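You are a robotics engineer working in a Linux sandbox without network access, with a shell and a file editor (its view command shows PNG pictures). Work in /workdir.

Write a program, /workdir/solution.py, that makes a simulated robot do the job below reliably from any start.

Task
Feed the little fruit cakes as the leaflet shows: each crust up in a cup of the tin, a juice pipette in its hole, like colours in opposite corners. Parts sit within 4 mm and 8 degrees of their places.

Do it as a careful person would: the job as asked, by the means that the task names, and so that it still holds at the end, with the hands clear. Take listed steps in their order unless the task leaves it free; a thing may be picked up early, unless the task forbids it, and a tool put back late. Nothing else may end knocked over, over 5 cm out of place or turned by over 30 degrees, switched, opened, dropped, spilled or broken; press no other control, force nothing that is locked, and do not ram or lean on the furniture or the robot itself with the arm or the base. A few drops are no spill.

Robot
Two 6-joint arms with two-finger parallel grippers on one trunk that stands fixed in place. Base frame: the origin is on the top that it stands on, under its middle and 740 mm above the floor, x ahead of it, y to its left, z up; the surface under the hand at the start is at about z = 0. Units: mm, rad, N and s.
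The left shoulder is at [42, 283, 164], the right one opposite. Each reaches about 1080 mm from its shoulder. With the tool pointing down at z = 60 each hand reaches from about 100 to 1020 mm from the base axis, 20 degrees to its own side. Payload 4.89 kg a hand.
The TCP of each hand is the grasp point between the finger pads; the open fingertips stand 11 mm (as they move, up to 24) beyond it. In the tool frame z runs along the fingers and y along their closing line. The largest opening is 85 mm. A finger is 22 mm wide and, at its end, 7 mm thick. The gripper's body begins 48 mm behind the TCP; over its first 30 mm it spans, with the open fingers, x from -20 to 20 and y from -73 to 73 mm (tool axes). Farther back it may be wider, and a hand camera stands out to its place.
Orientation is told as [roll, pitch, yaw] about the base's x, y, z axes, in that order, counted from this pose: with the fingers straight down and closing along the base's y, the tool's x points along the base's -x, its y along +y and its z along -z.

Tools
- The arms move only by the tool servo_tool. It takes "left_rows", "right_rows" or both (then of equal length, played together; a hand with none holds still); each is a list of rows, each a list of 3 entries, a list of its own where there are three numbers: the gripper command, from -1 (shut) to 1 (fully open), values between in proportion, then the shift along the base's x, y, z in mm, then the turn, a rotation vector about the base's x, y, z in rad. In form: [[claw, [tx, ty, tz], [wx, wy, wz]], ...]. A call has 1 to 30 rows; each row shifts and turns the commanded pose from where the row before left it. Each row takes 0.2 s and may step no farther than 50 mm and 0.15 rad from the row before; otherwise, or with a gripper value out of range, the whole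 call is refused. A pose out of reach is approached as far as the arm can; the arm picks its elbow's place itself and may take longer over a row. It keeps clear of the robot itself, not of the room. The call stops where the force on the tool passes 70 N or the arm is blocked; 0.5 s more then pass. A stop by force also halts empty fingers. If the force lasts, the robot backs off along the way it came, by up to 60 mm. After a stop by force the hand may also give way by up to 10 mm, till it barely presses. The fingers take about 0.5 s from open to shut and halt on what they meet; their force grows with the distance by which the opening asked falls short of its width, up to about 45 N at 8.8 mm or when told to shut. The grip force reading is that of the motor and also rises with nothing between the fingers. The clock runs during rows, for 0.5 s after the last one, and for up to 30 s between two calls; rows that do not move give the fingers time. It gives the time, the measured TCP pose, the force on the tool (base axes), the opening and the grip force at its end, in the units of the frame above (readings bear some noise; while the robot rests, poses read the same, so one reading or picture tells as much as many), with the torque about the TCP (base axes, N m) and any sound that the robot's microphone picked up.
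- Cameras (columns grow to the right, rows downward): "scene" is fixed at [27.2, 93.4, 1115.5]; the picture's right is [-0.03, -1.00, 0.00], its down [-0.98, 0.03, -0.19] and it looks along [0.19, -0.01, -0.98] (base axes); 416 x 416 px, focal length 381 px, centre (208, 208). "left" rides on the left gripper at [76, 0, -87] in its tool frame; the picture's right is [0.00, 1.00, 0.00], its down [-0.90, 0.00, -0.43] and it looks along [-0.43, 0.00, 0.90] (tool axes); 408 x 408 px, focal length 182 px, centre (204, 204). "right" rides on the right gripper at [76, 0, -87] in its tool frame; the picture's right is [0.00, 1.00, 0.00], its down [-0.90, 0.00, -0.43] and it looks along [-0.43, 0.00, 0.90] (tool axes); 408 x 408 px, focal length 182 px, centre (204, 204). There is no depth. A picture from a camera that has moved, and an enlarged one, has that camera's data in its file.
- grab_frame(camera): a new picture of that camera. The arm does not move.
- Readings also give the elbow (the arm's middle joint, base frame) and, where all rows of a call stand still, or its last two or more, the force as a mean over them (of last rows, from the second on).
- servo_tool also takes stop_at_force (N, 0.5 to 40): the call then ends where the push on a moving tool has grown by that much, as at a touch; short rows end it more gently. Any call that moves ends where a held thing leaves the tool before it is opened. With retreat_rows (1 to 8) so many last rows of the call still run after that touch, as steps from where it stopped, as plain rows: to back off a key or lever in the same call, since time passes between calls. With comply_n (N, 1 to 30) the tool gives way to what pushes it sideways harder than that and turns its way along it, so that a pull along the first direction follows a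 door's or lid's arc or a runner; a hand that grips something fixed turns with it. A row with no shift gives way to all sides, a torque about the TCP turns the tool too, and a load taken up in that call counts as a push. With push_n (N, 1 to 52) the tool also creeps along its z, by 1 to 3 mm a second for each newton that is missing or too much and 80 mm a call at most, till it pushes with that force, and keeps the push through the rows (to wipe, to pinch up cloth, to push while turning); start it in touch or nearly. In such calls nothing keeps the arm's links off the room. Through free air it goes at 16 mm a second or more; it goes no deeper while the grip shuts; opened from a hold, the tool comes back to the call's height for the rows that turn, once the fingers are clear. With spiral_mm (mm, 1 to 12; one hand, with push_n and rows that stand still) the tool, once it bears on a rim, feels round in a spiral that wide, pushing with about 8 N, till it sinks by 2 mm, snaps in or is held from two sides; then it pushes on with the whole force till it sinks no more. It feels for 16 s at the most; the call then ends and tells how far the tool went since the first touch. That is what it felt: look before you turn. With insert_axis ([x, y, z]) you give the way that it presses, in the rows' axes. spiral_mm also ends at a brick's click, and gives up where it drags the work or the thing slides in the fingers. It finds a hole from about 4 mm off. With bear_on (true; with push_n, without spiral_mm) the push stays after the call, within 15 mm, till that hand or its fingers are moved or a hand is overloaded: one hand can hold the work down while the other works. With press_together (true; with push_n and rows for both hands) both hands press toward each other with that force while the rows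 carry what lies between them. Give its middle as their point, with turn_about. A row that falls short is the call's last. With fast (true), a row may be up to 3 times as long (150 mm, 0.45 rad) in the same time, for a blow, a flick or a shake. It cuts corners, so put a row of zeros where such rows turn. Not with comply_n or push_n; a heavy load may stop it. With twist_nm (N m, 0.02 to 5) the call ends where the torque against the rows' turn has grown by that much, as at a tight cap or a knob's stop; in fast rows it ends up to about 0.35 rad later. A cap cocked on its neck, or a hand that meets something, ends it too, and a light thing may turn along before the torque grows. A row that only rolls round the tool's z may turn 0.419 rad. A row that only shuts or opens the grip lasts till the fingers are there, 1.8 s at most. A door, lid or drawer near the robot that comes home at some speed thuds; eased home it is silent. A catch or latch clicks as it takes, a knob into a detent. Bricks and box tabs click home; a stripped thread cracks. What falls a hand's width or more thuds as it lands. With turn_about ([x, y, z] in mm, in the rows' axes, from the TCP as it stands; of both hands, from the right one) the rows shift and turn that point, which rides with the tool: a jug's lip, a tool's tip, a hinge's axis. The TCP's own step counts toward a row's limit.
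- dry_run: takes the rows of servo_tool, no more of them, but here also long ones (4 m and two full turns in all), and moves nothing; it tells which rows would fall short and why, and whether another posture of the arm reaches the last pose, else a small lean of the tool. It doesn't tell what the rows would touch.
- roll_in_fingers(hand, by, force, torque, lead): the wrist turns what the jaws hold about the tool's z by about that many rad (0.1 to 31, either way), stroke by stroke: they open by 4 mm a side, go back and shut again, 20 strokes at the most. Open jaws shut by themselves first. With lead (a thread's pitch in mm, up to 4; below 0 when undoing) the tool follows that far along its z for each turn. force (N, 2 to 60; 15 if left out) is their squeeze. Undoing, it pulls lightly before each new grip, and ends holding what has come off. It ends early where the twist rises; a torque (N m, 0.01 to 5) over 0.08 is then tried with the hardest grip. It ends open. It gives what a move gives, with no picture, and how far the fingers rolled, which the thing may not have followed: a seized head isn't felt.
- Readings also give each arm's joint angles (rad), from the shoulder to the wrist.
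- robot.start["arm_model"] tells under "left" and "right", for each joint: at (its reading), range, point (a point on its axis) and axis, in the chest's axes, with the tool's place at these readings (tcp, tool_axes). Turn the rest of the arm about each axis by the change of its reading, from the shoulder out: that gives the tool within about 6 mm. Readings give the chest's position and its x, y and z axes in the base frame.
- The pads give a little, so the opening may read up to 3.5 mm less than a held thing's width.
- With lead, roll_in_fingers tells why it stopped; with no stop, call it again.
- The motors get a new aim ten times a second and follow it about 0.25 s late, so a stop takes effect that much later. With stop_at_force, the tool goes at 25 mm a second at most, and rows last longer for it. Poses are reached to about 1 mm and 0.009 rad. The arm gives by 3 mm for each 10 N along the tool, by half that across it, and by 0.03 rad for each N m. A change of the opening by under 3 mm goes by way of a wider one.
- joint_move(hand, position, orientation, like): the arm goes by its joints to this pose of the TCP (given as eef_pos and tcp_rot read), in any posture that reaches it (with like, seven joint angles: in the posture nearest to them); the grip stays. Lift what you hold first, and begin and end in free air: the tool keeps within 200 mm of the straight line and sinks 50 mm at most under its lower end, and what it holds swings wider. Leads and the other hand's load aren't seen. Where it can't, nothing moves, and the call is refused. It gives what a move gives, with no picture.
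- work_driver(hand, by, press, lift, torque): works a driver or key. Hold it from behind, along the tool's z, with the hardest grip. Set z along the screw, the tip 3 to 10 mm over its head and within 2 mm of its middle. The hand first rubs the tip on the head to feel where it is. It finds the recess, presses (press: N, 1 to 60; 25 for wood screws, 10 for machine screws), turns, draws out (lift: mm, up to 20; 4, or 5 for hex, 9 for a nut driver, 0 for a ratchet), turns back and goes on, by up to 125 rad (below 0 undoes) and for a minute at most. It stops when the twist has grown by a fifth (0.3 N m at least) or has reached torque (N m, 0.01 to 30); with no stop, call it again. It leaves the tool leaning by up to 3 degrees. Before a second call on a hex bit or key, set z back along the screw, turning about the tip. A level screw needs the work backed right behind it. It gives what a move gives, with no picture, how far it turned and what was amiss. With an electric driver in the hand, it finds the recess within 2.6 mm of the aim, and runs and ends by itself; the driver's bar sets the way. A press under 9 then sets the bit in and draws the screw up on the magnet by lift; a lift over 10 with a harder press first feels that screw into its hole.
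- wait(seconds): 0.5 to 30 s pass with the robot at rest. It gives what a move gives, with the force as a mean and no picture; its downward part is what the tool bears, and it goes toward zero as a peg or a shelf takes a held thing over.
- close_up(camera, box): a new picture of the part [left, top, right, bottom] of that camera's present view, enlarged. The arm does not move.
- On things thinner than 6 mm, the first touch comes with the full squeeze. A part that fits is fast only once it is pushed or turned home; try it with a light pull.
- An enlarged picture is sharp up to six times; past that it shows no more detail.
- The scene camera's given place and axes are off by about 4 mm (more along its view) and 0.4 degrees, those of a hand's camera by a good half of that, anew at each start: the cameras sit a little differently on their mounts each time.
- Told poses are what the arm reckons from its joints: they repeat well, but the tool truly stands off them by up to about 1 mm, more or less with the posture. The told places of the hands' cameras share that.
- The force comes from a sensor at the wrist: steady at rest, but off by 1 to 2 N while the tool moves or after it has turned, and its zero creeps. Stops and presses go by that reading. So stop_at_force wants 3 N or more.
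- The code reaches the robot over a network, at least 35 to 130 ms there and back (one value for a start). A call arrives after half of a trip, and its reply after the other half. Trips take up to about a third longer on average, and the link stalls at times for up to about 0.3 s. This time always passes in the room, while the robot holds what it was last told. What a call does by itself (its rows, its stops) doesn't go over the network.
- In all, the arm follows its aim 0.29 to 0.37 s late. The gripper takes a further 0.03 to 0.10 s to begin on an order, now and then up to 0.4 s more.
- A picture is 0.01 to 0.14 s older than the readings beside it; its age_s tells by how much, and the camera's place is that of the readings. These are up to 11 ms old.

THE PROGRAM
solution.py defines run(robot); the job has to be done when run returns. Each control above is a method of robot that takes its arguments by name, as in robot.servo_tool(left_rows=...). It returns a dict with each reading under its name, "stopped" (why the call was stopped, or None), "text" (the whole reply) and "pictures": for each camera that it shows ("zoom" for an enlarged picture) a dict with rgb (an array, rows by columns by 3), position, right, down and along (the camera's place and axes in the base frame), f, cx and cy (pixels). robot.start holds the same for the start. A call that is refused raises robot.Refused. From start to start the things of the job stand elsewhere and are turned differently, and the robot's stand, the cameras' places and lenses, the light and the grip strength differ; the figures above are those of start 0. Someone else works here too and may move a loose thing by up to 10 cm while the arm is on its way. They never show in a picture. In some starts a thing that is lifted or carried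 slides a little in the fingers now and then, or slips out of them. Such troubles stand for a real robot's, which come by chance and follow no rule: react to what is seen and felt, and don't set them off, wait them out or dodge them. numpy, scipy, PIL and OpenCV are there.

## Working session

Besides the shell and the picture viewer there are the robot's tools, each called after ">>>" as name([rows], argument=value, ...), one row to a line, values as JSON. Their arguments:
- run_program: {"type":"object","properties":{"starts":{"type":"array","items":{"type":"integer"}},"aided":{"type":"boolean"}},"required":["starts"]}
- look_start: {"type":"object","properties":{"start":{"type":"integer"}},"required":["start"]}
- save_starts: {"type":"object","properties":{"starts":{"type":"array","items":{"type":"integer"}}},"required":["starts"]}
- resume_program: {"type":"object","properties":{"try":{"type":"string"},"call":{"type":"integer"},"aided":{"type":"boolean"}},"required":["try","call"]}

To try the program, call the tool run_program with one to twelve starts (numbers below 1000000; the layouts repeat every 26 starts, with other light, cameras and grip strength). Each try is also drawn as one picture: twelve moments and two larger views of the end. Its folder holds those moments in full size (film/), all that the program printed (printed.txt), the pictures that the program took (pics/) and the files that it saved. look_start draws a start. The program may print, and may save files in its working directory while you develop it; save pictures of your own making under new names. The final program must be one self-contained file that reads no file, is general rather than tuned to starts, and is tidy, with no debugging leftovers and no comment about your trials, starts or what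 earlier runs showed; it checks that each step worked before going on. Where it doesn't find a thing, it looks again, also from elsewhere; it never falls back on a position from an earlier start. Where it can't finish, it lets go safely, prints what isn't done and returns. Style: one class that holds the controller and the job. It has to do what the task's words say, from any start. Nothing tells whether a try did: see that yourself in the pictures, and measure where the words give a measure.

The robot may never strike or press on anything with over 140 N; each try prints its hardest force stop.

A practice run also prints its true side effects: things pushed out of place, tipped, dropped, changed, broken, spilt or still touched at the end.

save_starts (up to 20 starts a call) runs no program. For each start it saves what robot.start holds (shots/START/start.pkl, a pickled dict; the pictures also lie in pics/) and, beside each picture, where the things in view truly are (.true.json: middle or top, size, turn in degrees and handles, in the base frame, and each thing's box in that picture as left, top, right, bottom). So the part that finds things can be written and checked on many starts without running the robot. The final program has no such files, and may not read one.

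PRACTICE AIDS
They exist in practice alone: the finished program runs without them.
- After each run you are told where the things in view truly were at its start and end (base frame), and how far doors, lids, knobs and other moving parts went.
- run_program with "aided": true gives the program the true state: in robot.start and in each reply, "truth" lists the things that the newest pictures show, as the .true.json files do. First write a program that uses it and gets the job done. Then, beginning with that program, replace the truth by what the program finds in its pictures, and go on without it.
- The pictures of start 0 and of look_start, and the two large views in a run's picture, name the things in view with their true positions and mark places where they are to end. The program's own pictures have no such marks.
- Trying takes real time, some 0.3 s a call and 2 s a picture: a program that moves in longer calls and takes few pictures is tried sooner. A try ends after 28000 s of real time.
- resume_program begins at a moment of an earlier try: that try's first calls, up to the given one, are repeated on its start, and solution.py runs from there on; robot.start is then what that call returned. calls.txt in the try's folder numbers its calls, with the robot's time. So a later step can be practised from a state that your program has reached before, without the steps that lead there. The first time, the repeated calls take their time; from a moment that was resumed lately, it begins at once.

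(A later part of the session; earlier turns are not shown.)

>>> run_program(starts=[78050,78051,78052,78053,78054,78055,78056,78057,78058,78059,78060,78061])

```text
start 78050: the program ran to its end; ended at 400 s after 255 calls; force stops 0; side effects: none; picture: runs/053_start78050/film.png
truly, at the start (base frame, mm): four cup tin middle [320.0, 74.0, 14.0], turned -78.0 degrees; little fruit cake middle [266.0, 330.0, 43.0], turned -7.0 degrees; apple juice pipette middle [243.0, -112.0, 37.0], turned -75.0 degrees; little fruit cake middle [416.0, 336.0, 43.0], turned -100.0 degrees; grape juice pipette middle [285.0, -101.0, 37.0], turned -75.0 degrees; apple juice pipette middle [370.0, -77.0, 37.0], turned -75.0 degrees; little fruit cake middle [316.0, 436.0, 25.0], turned 178.0 degrees; grape juice pipette middle [328.0, -90.0, 37.0], turned -75.0 degrees; cake feeding leaflet middle [606.0, 89.0, 133.0], turned -89.0 degrees; cooling board middle [327.0, 308.0, 9.0], turned -103.0 degrees
truly, at the end (base frame, mm): four cup tin middle [320.0, 74.0, 14.0], turned -78.0 degrees; little fruit cake middle [287.0, 24.0, 27.0], turned -87.0 degrees; apple juice pipette middle [371.0, 42.0, 55.0], turned -48.0 degrees; little fruit cake middle [353.0, 124.0, 27.0], turned -130.0 degrees; grape juice pipette middle [287.0, 24.0, 55.0], turned -58.0 degrees; little fruit cake middle [371.0, 42.0, 27.0], turned 143.0 degrees; apple juice pipette middle [271.0, 107.0, 55.0], turned -60.0 degrees; little fruit cake middle [270.0, 107.0, 27.0], turned 103.0 degrees; grape juice pipette middle [352.0, 124.0, 55.0], turned -45.0 degrees
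Done: four cakes in the tin, each with its pipette.

start 78051: the program ran to its end; ended at 419 s after 256 calls; force stops 0; side effects: none; picture: runs/053_start78051/film.png
truly, at the start (base frame, mm): four cup tin middle [283.0, 63.0, 14.0], turned -93.0 degrees; little fruit cake middle [216.0, 347.0, 43.0], turned 55.0 degrees; apple juice pipette middle [202.0, -80.0, 37.0], turned -89.0 degrees; little fruit cake middle [113.0, -22.0, 25.0], turned -49.0 degrees; grape juice pipette middle [246.0, -79.0, 37.0], turned -89.0 degrees; little fruit cake middle [107.0, 220.0, 25.0], turned -111.0 degrees; apple juice pipette middle [335.0, -77.0, 37.0], turned -89.0 degrees; little fruit cake middle [357.0, 324.0, 43.0], turned 89.0 degrees; grape juice pipette middle [290.0, -79.0, 37.0], turned -89.0 degrees; cake feeding leaflet middle [512.0, 106.0, 133.0], turned -94.0 degrees
truly, at the end (base frame, mm): four cup tin middle [283.0, 63.0, 14.0], turned -93.0 degrees; little fruit cake middle [244.0, 107.0, 27.0], turned 159.0 degrees; apple juice pipette middle [243.0, 106.0, 55.0], turned -74.0 degrees; little fruit cake middle [323.0, 17.0, 27.0], turned -19.0 degrees; grape juice pipette middle [239.0, 22.0, 55.0], turned -74.0 degrees; little fruit cake middle [326.0, 101.0, 27.0], turned -172.0 degrees; apple juice pipette middle [324.0, 17.0, 55.0], turned -90.0 degrees; little fruit cake middle [238.0, 22.0, 27.0], turned 29.0 degrees; grape juice pipette middle [326.0, 101.0, 55.0], turned -75.0 degrees
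Done: four cakes in the tin, each with its pipette.

start 78052: the program ran to its end; ended at 496 s after 298 calls; force stops 0; side effects: none; picture: runs/053_start78052/film.png
truly, at the start (base frame, mm): four cup tin middle [325.0, 124.0, 14.0], turned -83.0 degrees; little fruit cake middle [192.0, 538.0, 26.0], turned -180.0 degrees; apple juice pipette middle [184.0, -33.0, 37.0], turned -94.0 degrees; little fruit cake middle [175.0, 154.0, 25.0], turned -127.0 degrees; grape juice pipette middle [228.0, -36.0, 37.0], turned -94.0 degrees; little fruit cake middle [413.0, 306.0, 26.0], turned -109.0 degrees; apple juice pipette middle [316.0, -40.0, 37.0], turned -94.0 degrees; little fruit cake middle [299.0, 484.0, 33.0], turned 117.0 degrees; grape juice pipette middle [271.0, -39.0, 37.0], turned -94.0 degrees; cake feeding leaflet middle [597.0, 172.0, 133.0], turned -88.0 degrees; cooling board middle [265.0, 372.0, 9.0], turned -94.0 degrees
truly, at the end (base frame, mm): four cup tin middle [325.0, 124.0, 14.0], turned -83.0 degrees; little fruit cake middle [277.0, 160.0, 27.0], turned -4.0 degrees; apple juice pipette middle [372.0, 87.0, 55.0], turned -63.0 degrees; little fruit cake middle [371.0, 87.0, 27.0], turned -112.0 degrees; grape juice pipette middle [287.0, 75.0, 55.0], turned -78.0 degrees; little fruit cake middle [288.0, 76.0, 27.0], turned -62.0 degrees; apple juice pipette middle [278.0, 160.0, 55.0], turned -79.0 degrees; little fruit cake middle [362.0, 170.0, 27.0], turned 28.0 degrees; grape juice pipette middle [363.0, 169.0, 55.0], turned -66.0 degrees
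Done: four cakes in the tin, each with its pipette.

start 78053: the program ran to its end; ended at 494 s after 310 calls; force stops 0; side effects: none; picture: runs/053_start78053/film.png
truly, at the start (base frame, mm): four cup tin middle [306.0, -21.0, 14.0], turned -88.0 degrees; little fruit cake middle [290.0, 239.0, 43.0], turned -36.0 degrees; apple juice pipette middle [224.0, -181.0, 37.0], turned -86.0 degrees; little fruit cake middle [106.0, -96.0, 25.0], turned 78.0 degrees; grape juice pipette middle [268.0, -178.0, 37.0], turned -86.0 degrees; little fruit cake middle [123.0, 147.0, 25.0], turned 9.0 degrees; apple juice pipette middle [356.0, -170.0, 37.0], turned -86.0 degrees; little fruit cake middle [447.0, 298.0, 26.0], turned -83.0 degrees; grape juice pipette middle [311.0, -175.0, 37.0], turned -86.0 degrees; cake feeding leaflet middle [556.0, -69.0, 133.0], turned -86.0 degrees; pipette rack middle [290.0, -176.0, 15.0], turned -86.0 degrees; cooling board middle [299.0, 216.0, 9.0], turned -83.0 degrees
truly, at the end (base frame, mm): four cup tin middle [306.0, -21.0, 14.0], turned -88.0 degrees; little fruit cake middle [347.0, 23.0, 27.0], turned -66.0 degrees; apple juice pipette middle [261.0, 20.0, 55.0], turned -71.0 degrees; little fruit cake middle [350.0, -60.0, 27.0], turned 49.0 degrees; grape juice pipette middle [265.0, -66.0, 55.0], turned -71.0 degrees; little fruit cake middle [265.0, -65.0, 27.0], turned 79.0 degrees; apple juice pipette middle [350.0, -60.0, 55.0], turned -71.0 degrees; little fruit cake middle [261.0, 19.0, 27.0], turned -59.0 degrees; grape juice pipette middle [346.0, 23.0, 55.0], turned -71.0 degrees
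Looking again: the cake has moved.
Done: four cakes in the tin, each with its pipette.

start 78054: the program ran to its end; ended at 560 s after 346 calls; force stops 0; side effects: none; picture: runs/053_start78054/film.png
truly, at the start (base frame, mm): four cup tin middle [242.0, 28.0, 14.0], turned -79.0 degrees; little fruit cake middle [363.0, 285.0, 43.0], turned 150.0 degrees; apple juice pipette middle [203.0, -172.0, 37.0], turned -78.0 degrees; little fruit cake middle [407.0, 110.0, 25.0], turned -102.0 degrees; grape juice pipette middle [246.0, -163.0, 37.0], turned -78.0 degrees; little fruit cake middle [181.0, 283.0, 25.0], turned 125.0 degrees; apple juice pipette middle [332.0, -142.0, 37.0], turned -78.0 degrees; little fruit cake middle [272.0, 375.0, 25.0], turned -120.0 degrees; grape juice pipette middle [289.0, -153.0, 37.0], turned -78.0 degrees; cake feeding leaflet middle [601.0, 38.0, 133.0], turned -86.0 degrees; cooling board middle [315.0, 235.0, 9.0], turned -90.0 degrees; pipette rack middle [268.0, -157.0, 15.0], turned -78.0 degrees
truly, at the end (base frame, mm): four cup tin middle [242.0, 28.0, 14.0], turned -79.0 degrees; little fruit cake middle [276.0, 78.0, 27.0], turned 100.0 degrees; apple juice pipette middle [194.0, 61.0, 55.0], turned -48.0 degrees; little fruit cake middle [291.0, -4.0, 27.0], turned -119.0 degrees; grape juice pipette middle [208.0, -23.0, 55.0], turned -63.0 degrees; little fruit cake middle [194.0, 61.0, 27.0], turned 101.0 degrees; apple juice pipette middle [292.0, -4.0, 55.0], turned -78.0 degrees; little fruit cake middle [209.0, -22.0, 27.0], turned 12.0 degrees; grape juice pipette middle [276.0, 79.0, 55.0], turned -47.0 degrees
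Looking again: the cake has moved.
Looking again: the cake slipped out of the fingers.
Done: four cakes in the tin, each with its pipette.

start 78055: the program ran to its end; ended at 522 s after 315 calls; force stops 0; side effects: none; picture: runs/053_start78055/film.png
truly, at the start (base frame, mm): four cup tin middle [286.0, 25.0, 14.0], turned -92.0 degrees; little fruit cake middle [182.0, 342.0, 33.0], turned 119.0 degrees; apple juice pipette middle [140.0, -172.0, 37.0], turned -69.0 degrees; little fruit cake middle [131.0, 205.0, 43.0], turned -6.0 degrees; grape juice pipette middle [182.0, -156.0, 37.0], turned -69.0 degrees; little fruit cake middle [-2.0, 255.0, 25.0], turned -72.0 degrees; apple juice pipette middle [264.0, -124.0, 37.0], turned -69.0 degrees; little fruit cake middle [267.0, 315.0, 25.0], turned 88.0 degrees; grape juice pipette middle [223.0, -141.0, 37.0], turned -69.0 degrees; cake feeding leaflet middle [530.0, 123.0, 133.0], turned -101.0 degrees; pipette rack middle [203.0, -148.0, 15.0], turned -69.0 degrees
truly, at the end (base frame, mm): four cup tin middle [286.0, 25.0, 14.0], turned -92.0 degrees; little fruit cake middle [243.0, -16.0, 27.0], turned -104.0 degrees; apple juice pipette middle [327.0, -18.0, 55.0], turned -70.0 degrees; little fruit cake middle [330.0, 65.0, 27.0], turned -95.0 degrees; grape juice pipette middle [243.0, -16.0, 55.0], turned -53.0 degrees; little fruit cake middle [246.0, 67.0, 27.0], turned -116.0 degrees; apple juice pipette middle [245.0, 68.0, 55.0], turned -55.0 degrees; little fruit cake middle [327.0, -18.0, 27.0], turned 38.0 degrees; grape juice pipette middle [330.0, 65.0, 55.0], turned -52.0 degrees
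Looking again: the cake has moved.
Done: four cakes in the tin, each with its pipette.

start 78056: the program ran to its end; ended at 457 s after 298 calls; force stops 0; side effects: none; picture: runs/053_start78056/film.png
truly, at the start (base frame, mm): four cup tin middle [288.0, 64.0, 14.0], turned -94.0 degrees; little fruit cake middle [232.0, 387.0, 25.0], turned -113.0 degrees; apple juice pipette middle [226.0, -84.0, 37.0], turned -102.0 degrees; little fruit cake middle [253.0, 299.0, 43.0], turned 40.0 degrees; grape juice pipette middle [269.0, -93.0, 37.0], turned -102.0 degrees; little fruit cake middle [150.0, 150.0, 25.0], turned 172.0 degrees; apple juice pipette middle [356.0, -110.0, 37.0], turned -102.0 degrees; little fruit cake middle [345.0, 417.0, 25.0], turned 78.0 degrees; grape juice pipette middle [312.0, -102.0, 37.0], turned -102.0 degrees; cake feeding leaflet middle [543.0, 119.0, 133.0], turned -95.0 degrees; pipette rack middle [292.0, -97.0, 15.0], turned -102.0 degrees; cooling board middle [316.0, 266.0, 9.0], turned -91.0 degrees
truly, at the end (base frame, mm): four cup tin middle [288.0, 64.0, 14.0], turned -94.0 degrees; little fruit cake middle [244.0, 24.0, 27.0], turned 7.0 degrees; apple juice pipette middle [250.0, 107.0, 55.0], turned -87.0 degrees; little fruit cake middle [334.0, 104.0, 27.0], turned 11.0 degrees; grape juice pipette middle [245.0, 24.0, 55.0], turned -102.0 degrees; little fruit cake middle [328.0, 20.0, 27.0], turned -172.0 degrees; apple juice pipette middle [329.0, 19.0, 55.0], turned -102.0 degrees; little fruit cake middle [249.0, 107.0, 27.0], turned 17.0 degrees; grape juice pipette middle [334.0, 104.0, 55.0], turned -87.0 degrees
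Looking again: the cake has moved.
Done: four cakes in the tin, each with its pipette.

start 78057: the program ran to its end; ended at 470 s after 290 calls; force stops 0; side effects: none; picture: runs/053_start78057/film.png
truly, at the start (base frame, mm): four cup tin middle [312.0, 8.0, 14.0], turned -88.0 degrees; apple juice pipette middle [151.0, -125.0, 37.0], turned -97.0 degrees; little fruit cake middle [272.0, 202.0, 43.0], turned 64.0 degrees; grape juice pipette middle [195.0, -131.0, 37.0], turned -97.0 degrees; little fruit cake middle [281.0, 333.0, 33.0], turned -52.0 degrees; apple juice pipette middle [283.0, -141.0, 37.0], turned -97.0 degrees; little fruit cake middle [158.0, 42.0, 25.0], turned 97.0 degrees; grape juice pipette middle [239.0, -137.0, 37.0], turned -97.0 degrees; cake feeding leaflet middle [564.0, 54.0, 133.0], turned -90.0 degrees
truly, at the end (base frame, mm): four cup tin middle [312.0, 8.0, 14.0], turned -88.0 degrees; little fruit cake middle [268.0, 49.0, 27.0], turned 85.0 degrees; apple juice pipette middle [355.0, -33.0, 55.0], turned -66.0 degrees; little fruit cake middle [272.0, -36.0, 27.0], turned 135.0 degrees; grape juice pipette middle [271.0, -36.0, 55.0], turned -83.0 degrees; little fruit cake middle [352.0, 52.0, 27.0], turned 127.0 degrees; apple juice pipette middle [268.0, 49.0, 55.0], turned -83.0 degrees; little fruit cake middle [355.0, -33.0, 27.0], turned 112.0 degrees; grape juice pipette middle [352.0, 52.0, 55.0], turned -65.0 degrees
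Looking again: the cake has moved.
Done: four cakes in the tin, each with its pipette.

start 78058: the program ran to its end; ended at 480 s after 302 calls; force stops 0; side effects: none; picture: runs/053_start78058/film.png
truly, at the start (base frame, mm): four cup tin middle [354.0, -24.0, 14.0], turned -87.0 degrees; little fruit cake middle [335.0, 129.0, 26.0], turned 95.0 degrees; apple juice pipette middle [269.0, -189.0, 37.0], turned -76.0 degrees; little fruit cake middle [178.0, 1.0, 25.0], turned -73.0 degrees; grape juice pipette middle [312.0, -178.0, 37.0], turned -76.0 degrees; little fruit cake middle [166.0, -119.0, 25.0], turned 70.0 degrees; apple juice pipette middle [398.0, -156.0, 37.0], turned -76.0 degrees; little fruit cake middle [273.0, 272.0, 43.0], turned -144.0 degrees; grape juice pipette middle [355.0, -168.0, 37.0], turned -76.0 degrees; cake feeding leaflet middle [585.0, 79.0, 133.0], turned -96.0 degrees; pipette rack middle [334.0, -172.0, 15.0], turned -76.0 degrees
truly, at the end (base frame, mm): four cup tin middle [354.0, -24.0, 14.0], turned -87.0 degrees; little fruit cake middle [311.0, 17.0, 27.0], turned -14.0 degrees; apple juice pipette middle [399.0, -64.0, 55.0], turned -60.0 degrees; little fruit cake middle [394.0, 21.0, 27.0], turned -51.0 degrees; grape juice pipette middle [314.0, -67.0, 55.0], turned -62.0 degrees; little fruit cake middle [399.0, -64.0, 27.0], turned 100.0 degrees; apple juice pipette middle [311.0, 18.0, 55.0], turned -78.0 degrees; little fruit cake middle [314.0, -68.0, 27.0], turned 171.0 degrees; grape juice pipette middle [394.0, 21.0, 55.0], turned -63.0 degrees
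Looking again: the apple pipette slipped out of the fingers.
Done: four cakes in the tin, each with its pipette.

start 78059: the program ran to its end; ended at 414 s after 257 calls; force stops 0; side effects: none; picture: runs/053_start78059/film.png
truly, at the start (base frame, mm): four cup tin middle [336.0, 32.0, 14.0], turned -97.0 degrees; little fruit cake middle [194.0, 239.0, 25.0], turned 51.0 degrees; apple juice pipette middle [208.0, -181.0, 37.0], turned -74.0 degrees; little fruit cake middle [177.0, 21.0, 25.0], turned 69.0 degrees; grape juice pipette middle [251.0, -169.0, 37.0], turned -74.0 degrees; little fruit cake middle [407.0, 281.0, 43.0], turned -31.0 degrees; apple juice pipette middle [335.0, -143.0, 37.0], turned -74.0 degrees; little fruit cake middle [217.0, 363.0, 25.0], turned -4.0 degrees; grape juice pipette middle [293.0, -157.0, 37.0], turned -74.0 degrees; cake feeding leaflet middle [601.0, -23.0, 133.0], turned -83.0 degrees; cooling board middle [322.0, 247.0, 9.0], turned -96.0 degrees; pipette rack middle [272.0, -162.0, 15.0], turned -74.0 degrees
truly, at the end (base frame, mm): four cup tin middle [336.0, 32.0, 14.0], turned -97.0 degrees; little fruit cake middle [289.0, -5.0, 27.0], turned 125.0 degrees; apple juice pipette middle [374.0, -14.0, 55.0], turned -59.0 degrees; little fruit cake middle [375.0, -15.0, 27.0], turned 84.0 degrees; grape juice pipette middle [288.0, -5.0, 55.0], turned -59.0 degrees; little fruit cake middle [383.0, 69.0, 27.0], turned -61.0 degrees; apple juice pipette middle [299.0, 78.0, 55.0], turned -59.0 degrees; little fruit cake middle [299.0, 78.0, 27.0], turned 147.0 degrees; grape juice pipette middle [382.0, 69.0, 55.0], turned -59.0 degrees
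Done: four cakes in the tin, each with its pipette.

start 78060: the program ran to its end; ended at 479 s after 286 calls; force stops 0; side effects: none; picture: runs/053_start78060/film.png
truly, at the start (base frame, mm): four cup tin middle [268.0, 34.0, 14.0], turned -95.0 degrees; little fruit cake middle [464.0, 288.0, 26.0], turned -85.0 degrees; apple juice pipette middle [212.0, -124.0, 37.0], turned -105.0 degrees; little fruit cake middle [320.0, 190.0, 43.0], turned -34.0 degrees; grape juice pipette middle [255.0, -135.0, 37.0], turned -105.0 degrees; little fruit cake middle [279.0, 292.0, 43.0], turned 29.0 degrees; apple juice pipette middle [341.0, -156.0, 37.0], turned -105.0 degrees; little fruit cake middle [178.0, 257.0, 25.0], turned 21.0 degrees; grape juice pipette middle [298.0, -146.0, 37.0], turned -105.0 degrees; cake feeding leaflet middle [580.0, 58.0, 133.0], turned -95.0 degrees; cooling board middle [315.0, 235.0, 9.0], turned -90.0 degrees; pipette rack middle [277.0, -140.0, 15.0], turned -105.0 degrees
truly, at the end (base frame, mm): four cup tin middle [268.0, 34.0, 14.0], turned -95.0 degrees; little fruit cake middle [230.0, 79.0, 27.0], turned 126.0 degrees; apple juice pipette middle [230.0, 79.0, 55.0], turned -90.0 degrees; little fruit cake middle [306.0, -11.0, 27.0], turned -64.0 degrees; grape juice pipette middle [313.0, 71.0, 55.0], turned -90.0 degrees; little fruit cake middle [314.0, 72.0, 27.0], turned 0.0 degrees; apple juice pipette middle [307.0, -11.0, 55.0], turned -121.0 degrees; little fruit cake middle [222.0, -4.0, 27.0], turned -104.0 degrees; grape juice pipette middle [223.0, -4.0, 55.0], turned -105.0 degrees
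Done: four cakes in the tin, each with its pipette.

start 78061: the program ran to its end; ended at 421 s after 260 calls; force stops 0; side effects: none; picture: runs/053_start78061/film.png
truly, at the start (base frame, mm): four cup tin middle [349.0, 74.0, 14.0], turned -101.0 degrees; little fruit cake middle [176.0, 86.0, 25.0], turned -15.0 degrees; little fruit cake middle [206.0, 435.0, 25.0], turned 132.0 degrees; little fruit cake middle [366.0, 250.0, 33.0], turned -104.0 degrees; apple juice pipette middle [349.0, -136.0, 37.0], turned -114.0 degrees; little fruit cake middle [215.0, 302.0, 43.0], turned 94.0 degrees; cake feeding leaflet middle [587.0, 78.0, 133.0], turned -87.0 degrees; cooling board middle [261.0, 309.0, 9.0], turned -99.0 degrees
truly, at the end (base frame, mm): four cup tin middle [349.0, 74.0, 14.0], turned -101.0 degrees; little fruit cake middle [382.0, 25.0, 27.0], turned 0.0 degrees; apple juice pipette middle [317.0, 123.0, 55.0], turned -84.0 degrees; little fruit cake middle [317.0, 122.0, 27.0], turned -123.0 degrees; grape juice pipette middle [299.0, 41.0, 55.0], turned -100.0 degrees; little fruit cake middle [400.0, 106.0, 27.0], turned -126.0 degrees; apple juice pipette middle [382.0, 26.0, 55.0], turned -99.0 degrees; little fruit cake middle [299.0, 41.0, 27.0], turned -40.0 degrees; grape juice pipette middle [400.0, 106.0, 55.0], turned -81.0 degrees
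Done: four cakes in the tin, each with its pipette.
```

>>> run_program(starts=[78062,78063,78064,78065,78066,78067,78068,78069,78070,78071,78072,78073])

```text
start 78062: the program ran to its end; ended at 515 s after 302 calls; force stops 0; side effects: none; picture: runs/054_start78062/film.png
truly, at the start (base frame, mm): four cup tin middle [312.0, 86.0, 14.0], turned -87.0 degrees; little fruit cake middle [334.0, 495.0, 25.0], turned -137.0 degrees; apple juice pipette middle [232.0, -101.0, 37.0], turned -96.0 degrees; little fruit cake middle [165.0, 206.0, 25.0], turned -127.0 degrees; grape juice pipette middle [275.0, -106.0, 37.0], turned -96.0 degrees; little fruit cake middle [313.0, 248.0, 43.0], turned 179.0 degrees; apple juice pipette middle [363.0, -113.0, 37.0], turned -96.0 degrees; little fruit cake middle [436.0, 446.0, 26.0], turned -24.0 degrees; grape juice pipette middle [319.0, -110.0, 37.0], turned -96.0 degrees; cake feeding leaflet middle [581.0, 23.0, 133.0], turned -100.0 degrees; cooling board middle [336.0, 323.0, 9.0], turned -96.0 degrees; pipette rack middle [298.0, -108.0, 15.0], turned -96.0 degrees
truly, at the end (base frame, mm): four cup tin middle [312.0, 86.0, 14.0], turned -87.0 degrees; little fruit cake middle [268.0, 126.0, 27.0], turned -116.0 degrees; apple juice pipette middle [268.0, 125.0, 55.0], turned -64.0 degrees; little fruit cake middle [353.0, 130.0, 27.0], turned -127.0 degrees; grape juice pipette middle [272.0, 43.0, 55.0], turned -81.0 degrees; little fruit cake middle [355.0, 46.0, 27.0], turned 149.0 degrees; apple juice pipette middle [356.0, 46.0, 55.0], turned -81.0 degrees; little fruit cake middle [272.0, 44.0, 27.0], turned -165.0 degrees; grape juice pipette middle [353.0, 130.0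, 55.0], turned -65.0 degrees
Done: four cakes in the tin, each with its pipette.

start 78063: the program ran to its end; ended at 461 s after 277 calls; force stops 0; side effects: none; picture: runs/054_start78063/film.png
truly, at the start (base frame, mm): four cup tin middle [279.0, 79.0, 14.0], turned 8.0 degrees; little fruit cake middle [107.0, 188.0, 25.0], turned -70.0 degrees; little fruit cake middle [251.0, 258.0, 43.0], turned -19.0 degrees; little fruit cake middle [187.0, 372.0, 25.0], turned 151.0 degrees; apple juice pipette middle [378.0, -109.0, 37.0], turned -89.0 degrees; little fruit cake middle [374.0, 479.0, 25.0], turned -97.0 degrees; grape juice pipette middle [334.0, -111.0, 37.0], turned -89.0 degrees; cake feeding leaflet middle [539.0, 109.0, 133.0], turned -96.0 degrees; cooling board middle [297.0, 295.0, 9.0], turned -96.0 degrees; pipette rack middle [313.0, -111.0, 15.0], turned -89.0 degrees
truly, at the end (base frame, mm): four cup tin middle [279.0, 79.0, 14.0], turned 8.0 degrees; little fruit cake middle [327.0, 43.0, 27.0], turned -115.0 degrees; apple juice pipette middle [231.0, 116.0, 55.0], turned -74.0 degrees; little fruit cake middle [314.0, 126.0, 27.0], turned -39.0 degrees; grape juice pipette middle [242.0, 32.0, 55.0], turned -89.0 degrees; little fruit cake middle [243.0, 32.0, 27.0], turned -145.0 degrees; apple juice pipette middle [327.0, 44.0, 55.0], turned -74.0 degrees; little fruit cake middle [231.0, 116.0, 27.0], turned 56.0 degrees; grape juice pipette middle [314.0, 126.0, 55.0], turned -74.0 degrees
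Done: four cakes in the tin, each with its pipette.

start 78064: the program ran to its end; ended at 490 s after 289 calls; force stops 0; side effects: none; picture: runs/054_start78064/film.png
truly, at the start (base frame, mm): four cup tin middle [322.0, 171.0, 14.0], turned 168.0 degrees; little fruit cake middle [381.0, 379.0, 43.0], turned -97.0 degrees; apple juice pipette middle [283.0, -14.0, 37.0], turned -77.0 degrees; little fruit cake middle [169.0, 374.0, 25.0], turned -86.0 degrees; grape juice pipette middle [326.0, -4.0, 37.0], turned -77.0 degrees; little fruit cake middle [290.0, 352.0, 43.0], turned 28.0 degrees; apple juice pipette middle [412.0, 17.0, 37.0], turned -77.0 degrees; little fruit cake middle [451.0, 508.0, 26.0], turned 114.0 degrees; grape juice pipette middle [369.0, 6.0, 37.0], turned -77.0 degrees; cake feeding leaflet middle [575.0, 272.0, 133.0], turned -96.0 degrees; cooling board middle [305.0, 398.0, 9.0], turned -85.0 degrees; pipette rack middle [348.0, 1.0, 15.0], turned -77.0 degrees
truly, at the end (base frame, mm): four cup tin middle [322.0, 171.0, 14.0], turned 168.0 degrees; little fruit cake middle [371.0, 204.0, 27.0], turned -128.0 degrees; apple juice pipette middle [288.0, 221.0, 55.0], turned -46.0 degrees; little fruit cake middle [272.0, 140.0, 27.0], turned 33.0 degrees; grape juice pipette middle [272.0, 141.0, 55.0], turned -61.0 degrees; little fruit cake middle [354.0, 122.0, 27.0], turned -17.0 degrees; apple juice pipette middle [354.0, 122.0, 55.0], turned -77.0 degrees; little fruit cake middle [288.0, 221.0, 27.0], turned -75.0 degrees; grape juice pipette middle [370.0, 205.0, 55.0], turned -48.0 degrees
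Done: four cakes in the tin, each with its pipette.

start 78065: the program ran to its end; ended at 483 s after 307 calls; force stops 0; side effects: none; picture: runs/054_start78065/film.png
truly, at the start (base frame, mm): four cup tin middle [153.0, 93.0, 14.0], turned -87.0 degrees; little fruit cake middle [346.0, 155.0, 25.0], turned 77.0 degrees; apple juice pipette middle [247.0, -101.0, 37.0], turned -78.0 degrees; little fruit cake middle [287.0, 261.0, 43.0], turned 82.0 degrees; grape juice pipette middle [290.0, -91.0, 37.0], turned -78.0 degrees; little fruit cake middle [290.0, 387.0, 43.0], turned 28.0 degrees; apple juice pipette middle [376.0, -71.0, 37.0], turned -78.0 degrees; little fruit cake middle [385.0, 24.0, 25.0], turned -47.0 degrees; grape juice pipette middle [333.0, -82.0, 37.0], turned -78.0 degrees; cake feeding leaflet middle [583.0, 57.0, 133.0], turned -102.0 degrees; pipette rack middle [313.0, -86.0, 15.0], turned -78.0 degrees; cooling board middle [240.0, 338.0, 9.0], turned -123.0 degrees
truly, at the end (base frame, mm): four cup tin middle [153.0, 93.0, 14.0], turned -87.0 degrees; little fruit cake middle [193.0, 138.0, 27.0], turned 78.0 degrees; apple juice pipette middle [108.0, 132.0, 55.0], turned -78.0 degrees; little fruit cake middle [114.0, 48.0, 27.0], turned 23.0 degrees; grape juice pipette middle [193.0, 138.0, 55.0], turned -62.0 degrees; little fruit cake middle [108.0, 132.0, 27.0], turned -47.0 degrees; apple juice pipette middle [199.0, 51.0, 55.0], turned -78.0 degrees; little fruit cake middle [199.0, 52.0, 27.0], turned -62.0 degrees; grape juice pipette middle [113.0, 49.0, 55.0], turned -93.0 degrees
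Looking again: the cake has moved.
Done: four cakes in the tin, each with its pipette.

start 78066: the program ran to its end; ended at 468 s after 280 calls; force stops 0; side effects: none; picture: runs/054_start78066/film.png
truly, at the start (base frame, mm): four cup tin middle [354.0, 133.0, 14.0], turned -171.0 degrees; little fruit cake middle [222.0, 480.0, 26.0], turned 39.0 degrees; apple juice pipette middle [284.0, -61.0, 37.0], turned -78.0 degrees; little fruit cake middle [154.0, 281.0, 25.0], turned -116.0 degrees; grape juice pipette middle [327.0, -52.0, 37.0], turned -78.0 degrees; little fruit cake middle [204.0, 114.0, 25.0], turned 86.0 degrees; apple juice pipette middle [413.0, -32.0, 37.0], turned -78.0 degrees; little fruit cake middle [210.0, 191.0, 25.0], turned -88.0 degrees; grape juice pipette middle [370.0, -42.0, 37.0], turned -78.0 degrees; cake feeding leaflet middle [606.0, 96.0, 133.0], turned -89.0 degrees; cooling board middle [356.0, 350.0, 9.0], turned -90.0 degrees; pipette rack middle [349.0, -46.0, 15.0], turned -78.0 degrees
truly, at the end (base frame, mm): four cup tin middle [354.0, 133.0, 14.0], turned -171.0 degrees; little fruit cake middle [305.0, 168.0, 27.0], turned 67.0 degrees; apple juice pipette middle [402.0, 97.0, 55.0], turned -48.0 degrees; little fruit cake middle [318.0, 84.0, 27.0], turned 139.0 degrees; grape juice pipette middle [319.0, 85.0, 55.0], turned -62.0 degrees; little fruit cake middle [402.0, 97.0, 27.0], turned 102.0 degrees; apple juice pipette middle [305.0, 168.0, 55.0], turned -63.0 degrees; little fruit cake middle [389.0, 181.0, 27.0], turned -74.0 degrees; grape juice pipette middle [389.0, 182.0, 55.0], turned -48.0 degrees
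Done: four cakes in the tin, each with its pipette.

start 78067: the program ran to its end; ended at 452 s after 258 calls; force stops 0; side effects: none; picture: runs/054_start78067/film.png
truly, at the start (base frame, mm): four cup tin middle [286.0, 27.0, 14.0], turned -87.0 degrees; little fruit cake middle [309.0, 364.0, 25.0], turned -80.0 degrees; apple juice pipette middle [163.0, -123.0, 37.0], turned -126.0 degrees; little fruit cake middle [110.0, 94.0, 25.0], turned 107.0 degrees; grape juice pipette middle [199.0, -149.0, 37.0], turned -126.0 degrees; little fruit cake middle [117.0, 1.0, 25.0], turned -113.0 degrees; apple juice pipette middle [271.0, -200.0, 37.0], turned -126.0 degrees; little fruit cake middle [374.0, 374.0, 26.0], turned -68.0 degrees; grape juice pipette middle [234.0, -175.0, 37.0], turned -126.0 degrees; cake feeding leaflet middle [519.0, -13.0, 133.0], turned -89.0 degrees
truly, at the end (base frame, mm): four cup tin middle [286.0, 27.0, 14.0], turned -87.0 degrees; little fruit cake middle [246.0, -19.0, 27.0], turned -155.0 degrees; apple juice pipette middle [243.0, 66.0, 55.0], turned -96.0 degrees; little fruit cake middle [325.0, 70.0, 27.0], turned 152.0 degrees; grape juice pipette middle [246.0, -18.0, 55.0], turned -155.0 degrees; little fruit cake middle [330.0, -13.0, 27.0], turned -98.0 degrees; apple juice pipette middle [331.0, -14.0, 55.0], turned -111.0 degrees; little fruit cake middle [243.0, 66.0, 27.0], turned 106.0 degrees; grape juice pipette middle [325.0, 70.0, 55.0], turned -156.0 degrees
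Done: four cakes in the tin, each with its pipette.

start 78068: the program ran to its end; ended at 442 s after 286 calls; force stops 0; side effects: none; picture: runs/054_start78068/film.png
truly, at the start (base frame, mm): four cup tin middle [244.0, 71.0, 14.0], turned 81.0 degrees; little fruit cake middle [421.0, 209.0, 43.0], turned -175.0 degrees; apple juice pipette middle [284.0, -77.0, 37.0], turned -114.0 degrees; little fruit cake middle [178.0, 211.0, 25.0], turned 178.0 degrees; grape juice pipette middle [325.0, -95.0, 37.0], turned -114.0 degrees; little fruit cake middle [306.0, 224.0, 43.0], turned -73.0 degrees; apple juice pipette middle [406.0, -131.0, 37.0], turned -114.0 degrees; little fruit cake middle [393.0, 116.0, 25.0], turned -60.0 degrees; grape juice pipette middle [365.0, -113.0, 37.0], turned -114.0 degrees; cake feeding leaflet middle [593.0, 156.0, 133.0], turned -97.0 degrees; cooling board middle [332.0, 286.0, 9.0], turned -89.0 degrees; pipette rack middle [346.0, -104.0, 15.0], turned -114.0 degrees
truly, at the end (base frame, mm): four cup tin middle [244.0, 71.0, 14.0], turned 81.0 degrees; little fruit cake middle [196.0, 36.0, 27.0], turned 125.0 degrees; apple juice pipette middle [209.0, 119.0, 55.0], turned -99.0 degrees; little fruit cake middle [209.0, 119.0, 27.0], turned -166.0 degrees; grape juice pipette middle [293.0, 106.0, 55.0], turned -101.0 degrees; little fruit cake middle [292.0, 106.0, 27.0], turned -88.0 degrees; apple juice pipette middle [279.0, 22.0, 55.0], turned -114.0 degrees; little fruit cake middle [278.0, 22.0, 27.0], turned -75.0 degrees; grape juice pipette middle [197.0, 36.0, 55.0], turned -115.0 degrees
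Looking again: the grape pipette has moved.
Done: four cakes in the tin, each with its pipette.

start 78069: the program ran to its end; ended at 434 s after 252 calls; force stops 0; side effects: none; picture: runs/054_start78069/film.png
truly, at the start (base frame, mm): four cup tin middle [326.0, 71.0, 14.0], turned 94.0 degrees; little fruit cake middle [251.0, 347.0, 43.0], turned 106.0 degrees; apple juice pipette middle [205.0, -127.0, 37.0], turned -75.0 degrees; little fruit cake middle [243.0, 214.0, 33.0], turned 89.0 degrees; grape juice pipette middle [248.0, -115.0, 37.0], turned -75.0 degrees; little fruit cake middle [389.0, 276.0, 43.0], turned 81.0 degrees; apple juice pipette middle [332.0, -90.0, 37.0], turned -75.0 degrees; little fruit cake middle [366.0, 436.0, 25.0], turned 20.0 degrees; grape juice pipette middle [290.0, -103.0, 37.0], turned -75.0 degrees; cake feeding leaflet middle [594.0, 131.0, 133.0], turned -88.0 degrees; cooling board middle [337.0, 304.0, 9.0], turned -73.0 degrees
truly, at the end (base frame, mm): four cup tin middle [326.0, 71.0, 14.0], turned 94.0 degrees; little fruit cake middle [286.0, 26.0, 27.0], turned 16.0 degrees; apple juice pipette middle [371.0, 30.0, 55.0], turned -45.0 degrees; little fruit cake middle [371.0, 30.0, 27.0], turned 160.0 degrees; grape juice pipette middle [286.0, 26.0, 55.0], turned -60.0 degrees; little fruit cake middle [364.0, 114.0, 27.0], turned 51.0 degrees; apple juice pipette middle [280.0, 110.0, 55.0], turned -60.0 degrees; little fruit cake middle [281.0, 110.0, 27.0], turned -70.0 degrees; grape juice pipette middle [363.0, 114.0, 55.0], turned -45.0 degrees
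Done: four cakes in the tin, each with its pipette.

start 78070: the program ran to its end; ended at 500 s after 312 calls; force stops 0; side effects: none; picture: runs/054_start78070/film.png
truly, at the start (base frame, mm): four cup tin middle [187.0, 76.0, 14.0], turned -79.0 degrees; little fruit cake middle [438.0, 347.0, 26.0], turned 96.0 degrees; apple juice pipette middle [224.0, -123.0, 37.0], turned -71.0 degrees; little fruit cake middle [368.0, 155.0, 25.0], turned 91.0 degrees; grape juice pipette middle [265.0, -109.0, 37.0], turned -71.0 degrees; little fruit cake middle [228.0, 412.0, 25.0], turned 32.0 degrees; apple juice pipette middle [349.0, -79.0, 37.0], turned -71.0 degrees; little fruit cake middle [172.0, 321.0, 25.0], turned 135.0 degrees; grape juice pipette middle [307.0, -95.0, 37.0], turned -71.0 degrees; cake feeding leaflet middle [568.0, 238.0, 133.0], turned -87.0 degrees; pipette rack middle [287.0, -101.0, 15.0], turned -71.0 degrees; cooling board middle [315.0, 285.0, 9.0], turned -90.0 degrees
truly, at the end (base frame, mm): four cup tin middle [187.0, 76.0, 14.0], turned -79.0 degrees; little fruit cake middle [137.0, 108.0, 27.0], turned 27.0 degrees; apple juice pipette middle [137.0, 109.0, 55.0], turned -55.0 degrees; little fruit cake middle [236.0, 43.0, 27.0], turned 61.0 degrees; grape juice pipette middle [220.0, 125.0, 55.0], turned -56.0 degrees; little fruit cake middle [153.0, 26.0, 27.0], turned -104.0 degrees; apple juice pipette middle [237.0, 42.0, 55.0], turned -71.0 degrees; little fruit cake middle [220.0, 125.0, 27.0], turned 134.0 degrees; grape juice pipette middle [153.0, 27.0, 55.0], turned -71.0 degrees
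Looking again: the cake has moved.
Done: four cakes in the tin, each with its pipette.

start 78071: the program ran to its end; ended at 438 s after 264 calls; force stops 0; side effects: none; picture: runs/054_start78071/film.png
truly, at the start (base frame, mm): four cup tin middle [265.0, 25.0, 14.0], turned -90.0 degrees; little fruit cake middle [145.0, 212.0, 25.0], turned -57.0 degrees; little fruit cake middle [107.0, 61.0, 25.0], turned -24.0 degrees; little fruit cake middle [347.0, 361.0, 25.0], turned -170.0 degrees; apple juice pipette middle [273.0, -120.0, 37.0], turned -62.0 degrees; little fruit cake middle [268.0, 164.0, 43.0], turned -128.0 degrees; cake feeding leaflet middle [500.0, 172.0, 133.0], turned -89.0 degrees; pipette rack middle [216.0, -152.0, 15.0], turned -62.0 degrees; cooling board middle [265.0, 235.0, 9.0], turned -90.0 degrees
truly, at the end (base frame, mm): four cup tin middle [265.0, 25.0, 14.0], turned -90.0 degrees; little fruit cake middle [222.0, -18.0, 27.0], turned 4.0 degrees; apple juice pipette middle [307.0, -17.0, 55.0], turned -62.0 degrees; little fruit cake middle [307.0, -18.0, 27.0], turned -10.0 degrees; grape juice pipette middle [222.0, -17.0, 55.0], turned -47.0 degrees; little fruit cake middle [223.0, 67.0, 27.0], turned 131.0 degrees; apple juice pipette middle [223.0, 67.0, 55.0], turned -47.0 degrees; little fruit cake middle [307.0, 67.0, 27.0], turned -143.0 degrees; grape juice pipette middle [307.0, 66.0, 55.0], turned -46.0 degrees
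Done: four cakes in the tin, each with its pipette.

start 78072: the program ran to its end; ended at 442 s after 274 calls; force stops 0; side effects: none; picture: runs/054_start78072/film.png
truly, at the start (base frame, mm): four cup tin middle [315.0, 75.0, 14.0], turned -90.0 degrees; little fruit cake middle [357.0, 421.0, 25.0], turned -59.0 degrees; apple juice pipette middle [297.0, -87.0, 37.0], turned -105.0 degrees; little fruit cake middle [365.0, 232.0, 43.0], turned 61.0 degrees; grape juice pipette middle [340.0, -98.0, 37.0], turned -105.0 degrees; apple juice pipette middle [426.0, -119.0, 37.0], turned -105.0 degrees; little fruit cake middle [443.0, 278.0, 26.0], turned -103.0 degrees; grape juice pipette middle [383.0, -109.0, 37.0], turned -105.0 degrees; cake feeding leaflet middle [609.0, 46.0, 133.0], turned -89.0 degrees; cooling board middle [299.0, 272.0, 9.0], turned -86.0 degrees; pipette rack middle [362.0, -103.0, 15.0], turned -105.0 degrees
truly, at the end (base frame, mm): four cup tin middle [315.0, 75.0, 14.0], turned -90.0 degrees; little fruit cake middle [274.0, 32.0, 27.0], turned -104.0 degrees; apple juice pipette middle [273.0, 117.0, 55.0], turned -90.0 degrees; little fruit cake middle [357.0, 117.0, 27.0], turned 46.0 degrees; grape juice pipette middle [356.0, 117.0, 55.0], turned -89.0 degrees; little fruit cake middle [356.0, 32.0, 27.0], turned -7.0 degrees; apple juice pipette middle [355.0, 32.0, 55.0], turned -104.0 degrees; little fruit cake middle [273.0, 117.0, 27.0], turned 72.0 degrees; grape juice pipette middle [274.0, 32.0, 55.0], turned -105.0 degrees
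Done: four cakes in the tin, each with its pipette.

start 78073: the program ran to its end; ended at 383 s after 250 calls; force stops 0; side effects: none; picture: runs/054_start78073/film.png
truly, at the start (base frame, mm): four cup tin middle [300.0, 119.0, 14.0], turned -91.0 degrees; little fruit cake middle [251.0, 396.0, 43.0], turned 35.0 degrees; little fruit cake middle [334.0, 349.0, 43.0], turned -110.0 degrees; grape juice pipette middle [290.0, -39.0, 37.0], turned -116.0 degrees; little fruit cake middle [115.0, 101.0, 25.0], turned 151.0 degrees; apple juice pipette middle [369.0, -77.0, 37.0], turned -116.0 degrees; little fruit cake middle [133.0, 262.0, 25.0], turned -58.0 degrees; grape juice pipette middle [329.0, -58.0, 37.0], turned -116.0 degrees; cake feeding leaflet middle [526.0, 133.0, 133.0], turned -86.0 degrees; cooling board middle [279.0, 323.0, 9.0], turned -94.0 degrees
truly, at the end (base frame, mm): four cup tin middle [300.0, 119.0, 14.0], turned -91.0 degrees; little fruit cake middle [258.0, 161.0, 27.0], turned -160.0 degrees; apple juice pipette middle [259.0, 161.0, 55.0], turned -89.0 degrees; little fruit cake middle [342.0, 161.0, 27.0], turned -141.0 degrees; grape juice pipette middle [343.0, 161.0, 55.0], turned -87.0 degrees; little fruit cake middle [341.0, 77.0, 27.0], turned -179.0 degrees; apple juice pipette middle [341.0, 77.0, 55.0], turned -102.0 degrees; little fruit cake middle [257.0, 78.0, 27.0], turned -130.0 degrees; grape juice pipette middle [257.0, 78.0, 55.0], turned -116.0 degrees
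Done: four cakes in the tin, each with its pipette.
```

>>> run_program(starts=[78074,78075])

```text
start 78074: the program ran to its end; ended at 478 s after 283 calls; force stops 0; side effects: none; picture: runs/055_start78074/film.png
truly, at the start (base frame, mm): four cup tin middle [270.0, 165.0, 14.0], turned -85.0 degrees; little fruit cake middle [121.0, 215.0, 25.0], turned -98.0 degrees; apple juice pipette middle [317.0, -17.0, 37.0], turned -101.0 degrees; little fruit cake middle [343.0, 464.0, 43.0], turned 54.0 degrees; cake feeding leaflet middle [546.0, 205.0, 133.0], turned -88.0 degrees
truly, at the end (base frame, mm): four cup tin middle [270.0, 165.0, 14.0], turned -85.0 degrees; little fruit cake middle [223.0, 202.0, 27.0], turned -33.0 degrees; apple juice pipette middle [223.0, 203.0, 55.0], turned -71.0 degrees; little fruit cake middle [307.0, 210.0, 27.0], turned 128.0 degrees; grape juice pipette middle [232.0, 117.0, 55.0], turned -86.0 degrees; little fruit cake middle [316.0, 125.0, 27.0], turned -144.0 degrees; apple juice pipette middle [316.0, 125.0, 55.0], turned -86.0 degrees; little fruit cake middle [232.0, 117.0, 27.0], turned -36.0 degrees; grape juice pipette middle [307.0, 210.0, 55.0], turned -71.0 degrees
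Done: four cakes in the tin, each with its pipette.

start 78075: the program ran to its end; ended at 532 s after 338 calls; force stops 0; side effects: none; picture: runs/055_start78075/film.png
truly, at the start (base frame, mm): four cup tin middle [310.0, 62.0, 14.0], turned -92.0 degrees; little fruit cake middle [171.0, 228.0, 25.0], turned 146.0 degrees; little fruit cake middle [378.0, 231.0, 43.0], turned 23.0 degrees; little fruit cake middle [373.0, 395.0, 25.0], turned 101.0 degrees; cake feeding leaflet middle [576.0, 20.0, 133.0], turned -94.0 degrees; cooling board middle [331.0, 279.0, 9.0], turned -98.0 degrees; pipette rack middle [340.0, -114.0, 15.0], turned -104.0 degrees
truly, at the end (base frame, mm): four cup tin middle [310.0, 62.0, 14.0], turned -92.0 degrees; little fruit cake middle [353.0, 102.0, 27.0], turned 85.0 degrees; apple juice pipette middle [269.0, 105.0, 55.0], turned -89.0 degrees; little fruit cake middle [350.0, 18.0, 27.0], turned -8.0 degrees; grape juice pipette middle [354.0, 102.0, 55.0], turned -71.0 degrees; little fruit cake middle [269.0, 105.0, 27.0], turned 85.0 degrees; apple juice pipette middle [351.0, 18.0, 55.0], turned -89.0 degrees; little fruit cake middle [267.0, 20.0, 27.0], turned 36.0 degrees; grape juice pipette middle [267.0, 21.0, 55.0], turned -104.0 degrees
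Looking again: the cake has moved.
Looking again: the cake slipped out of the fingers.
Done: four cakes in the tin, each with its pipette.
```

```bash
cd /workdir; cmp solution.py my/final_v4.py && cmp solution.py runs/055_start78075/solution.py && echo same; cat runs/05[345]_start*/printed.txt | sort | uniq -c; python - <<'E'
import glob, cv2, numpy as np, os
ims=[]
def add(p,t):
    im=cv2.resize(cv2.imread(p),(190,190),interpolation=cv2.INTER_AREA); cv2.putText(im,t,(3,13),0,0.45,(0,255,255),1); ims.append(im)
for d in sorted(glob.glob('runs/05[345]_start*')): add(sorted(glob.glob(d+'/pics/*.png'))[-1],d[-5:])
ps=sorted(glob.glob('runs/054_start78068/pics/*.png'))
i=[k for k in range(30,len(ps)-6) if 'left' in ps[k] and 'left' in ps[k+3] and 'left' in ps[k+6]][0]
add(ps[i-1],'78068 "has moved"'); add(ps[i+21],'78068 next look')
cv2.imwrite('my/end2.png',np.vstack([np.hstack(ims[i:i+7]) for i in range(0,28,7)]))
E
```

```text
same
     26 Done: four cakes in the tin, each with its pipette.
      1 Looking again: the apple pipette slipped out of the fingers.
      8 Looking again: the cake has moved.
      2 Looking again: the cake slipped out of the fingers.
      1 Looking again: the grape pipette has moved.
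```

View /workdir/my/end2.png

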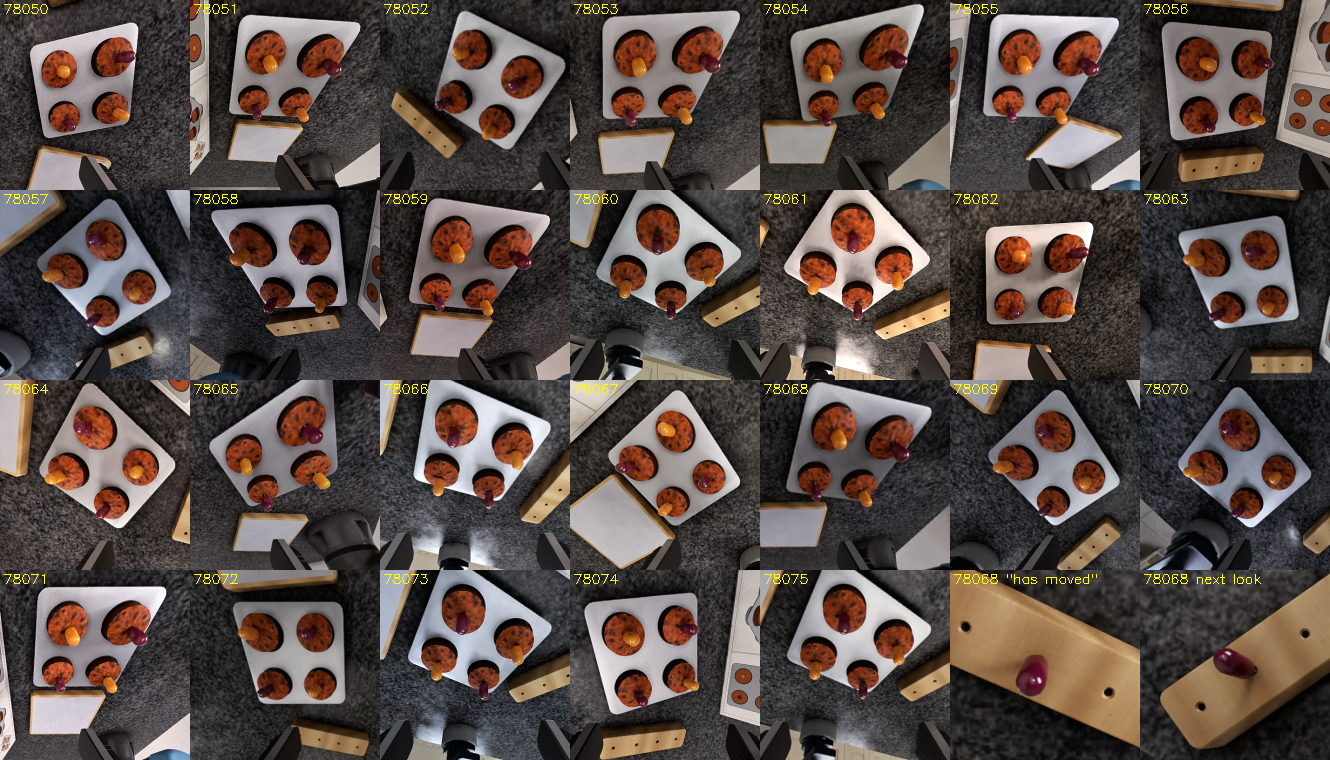

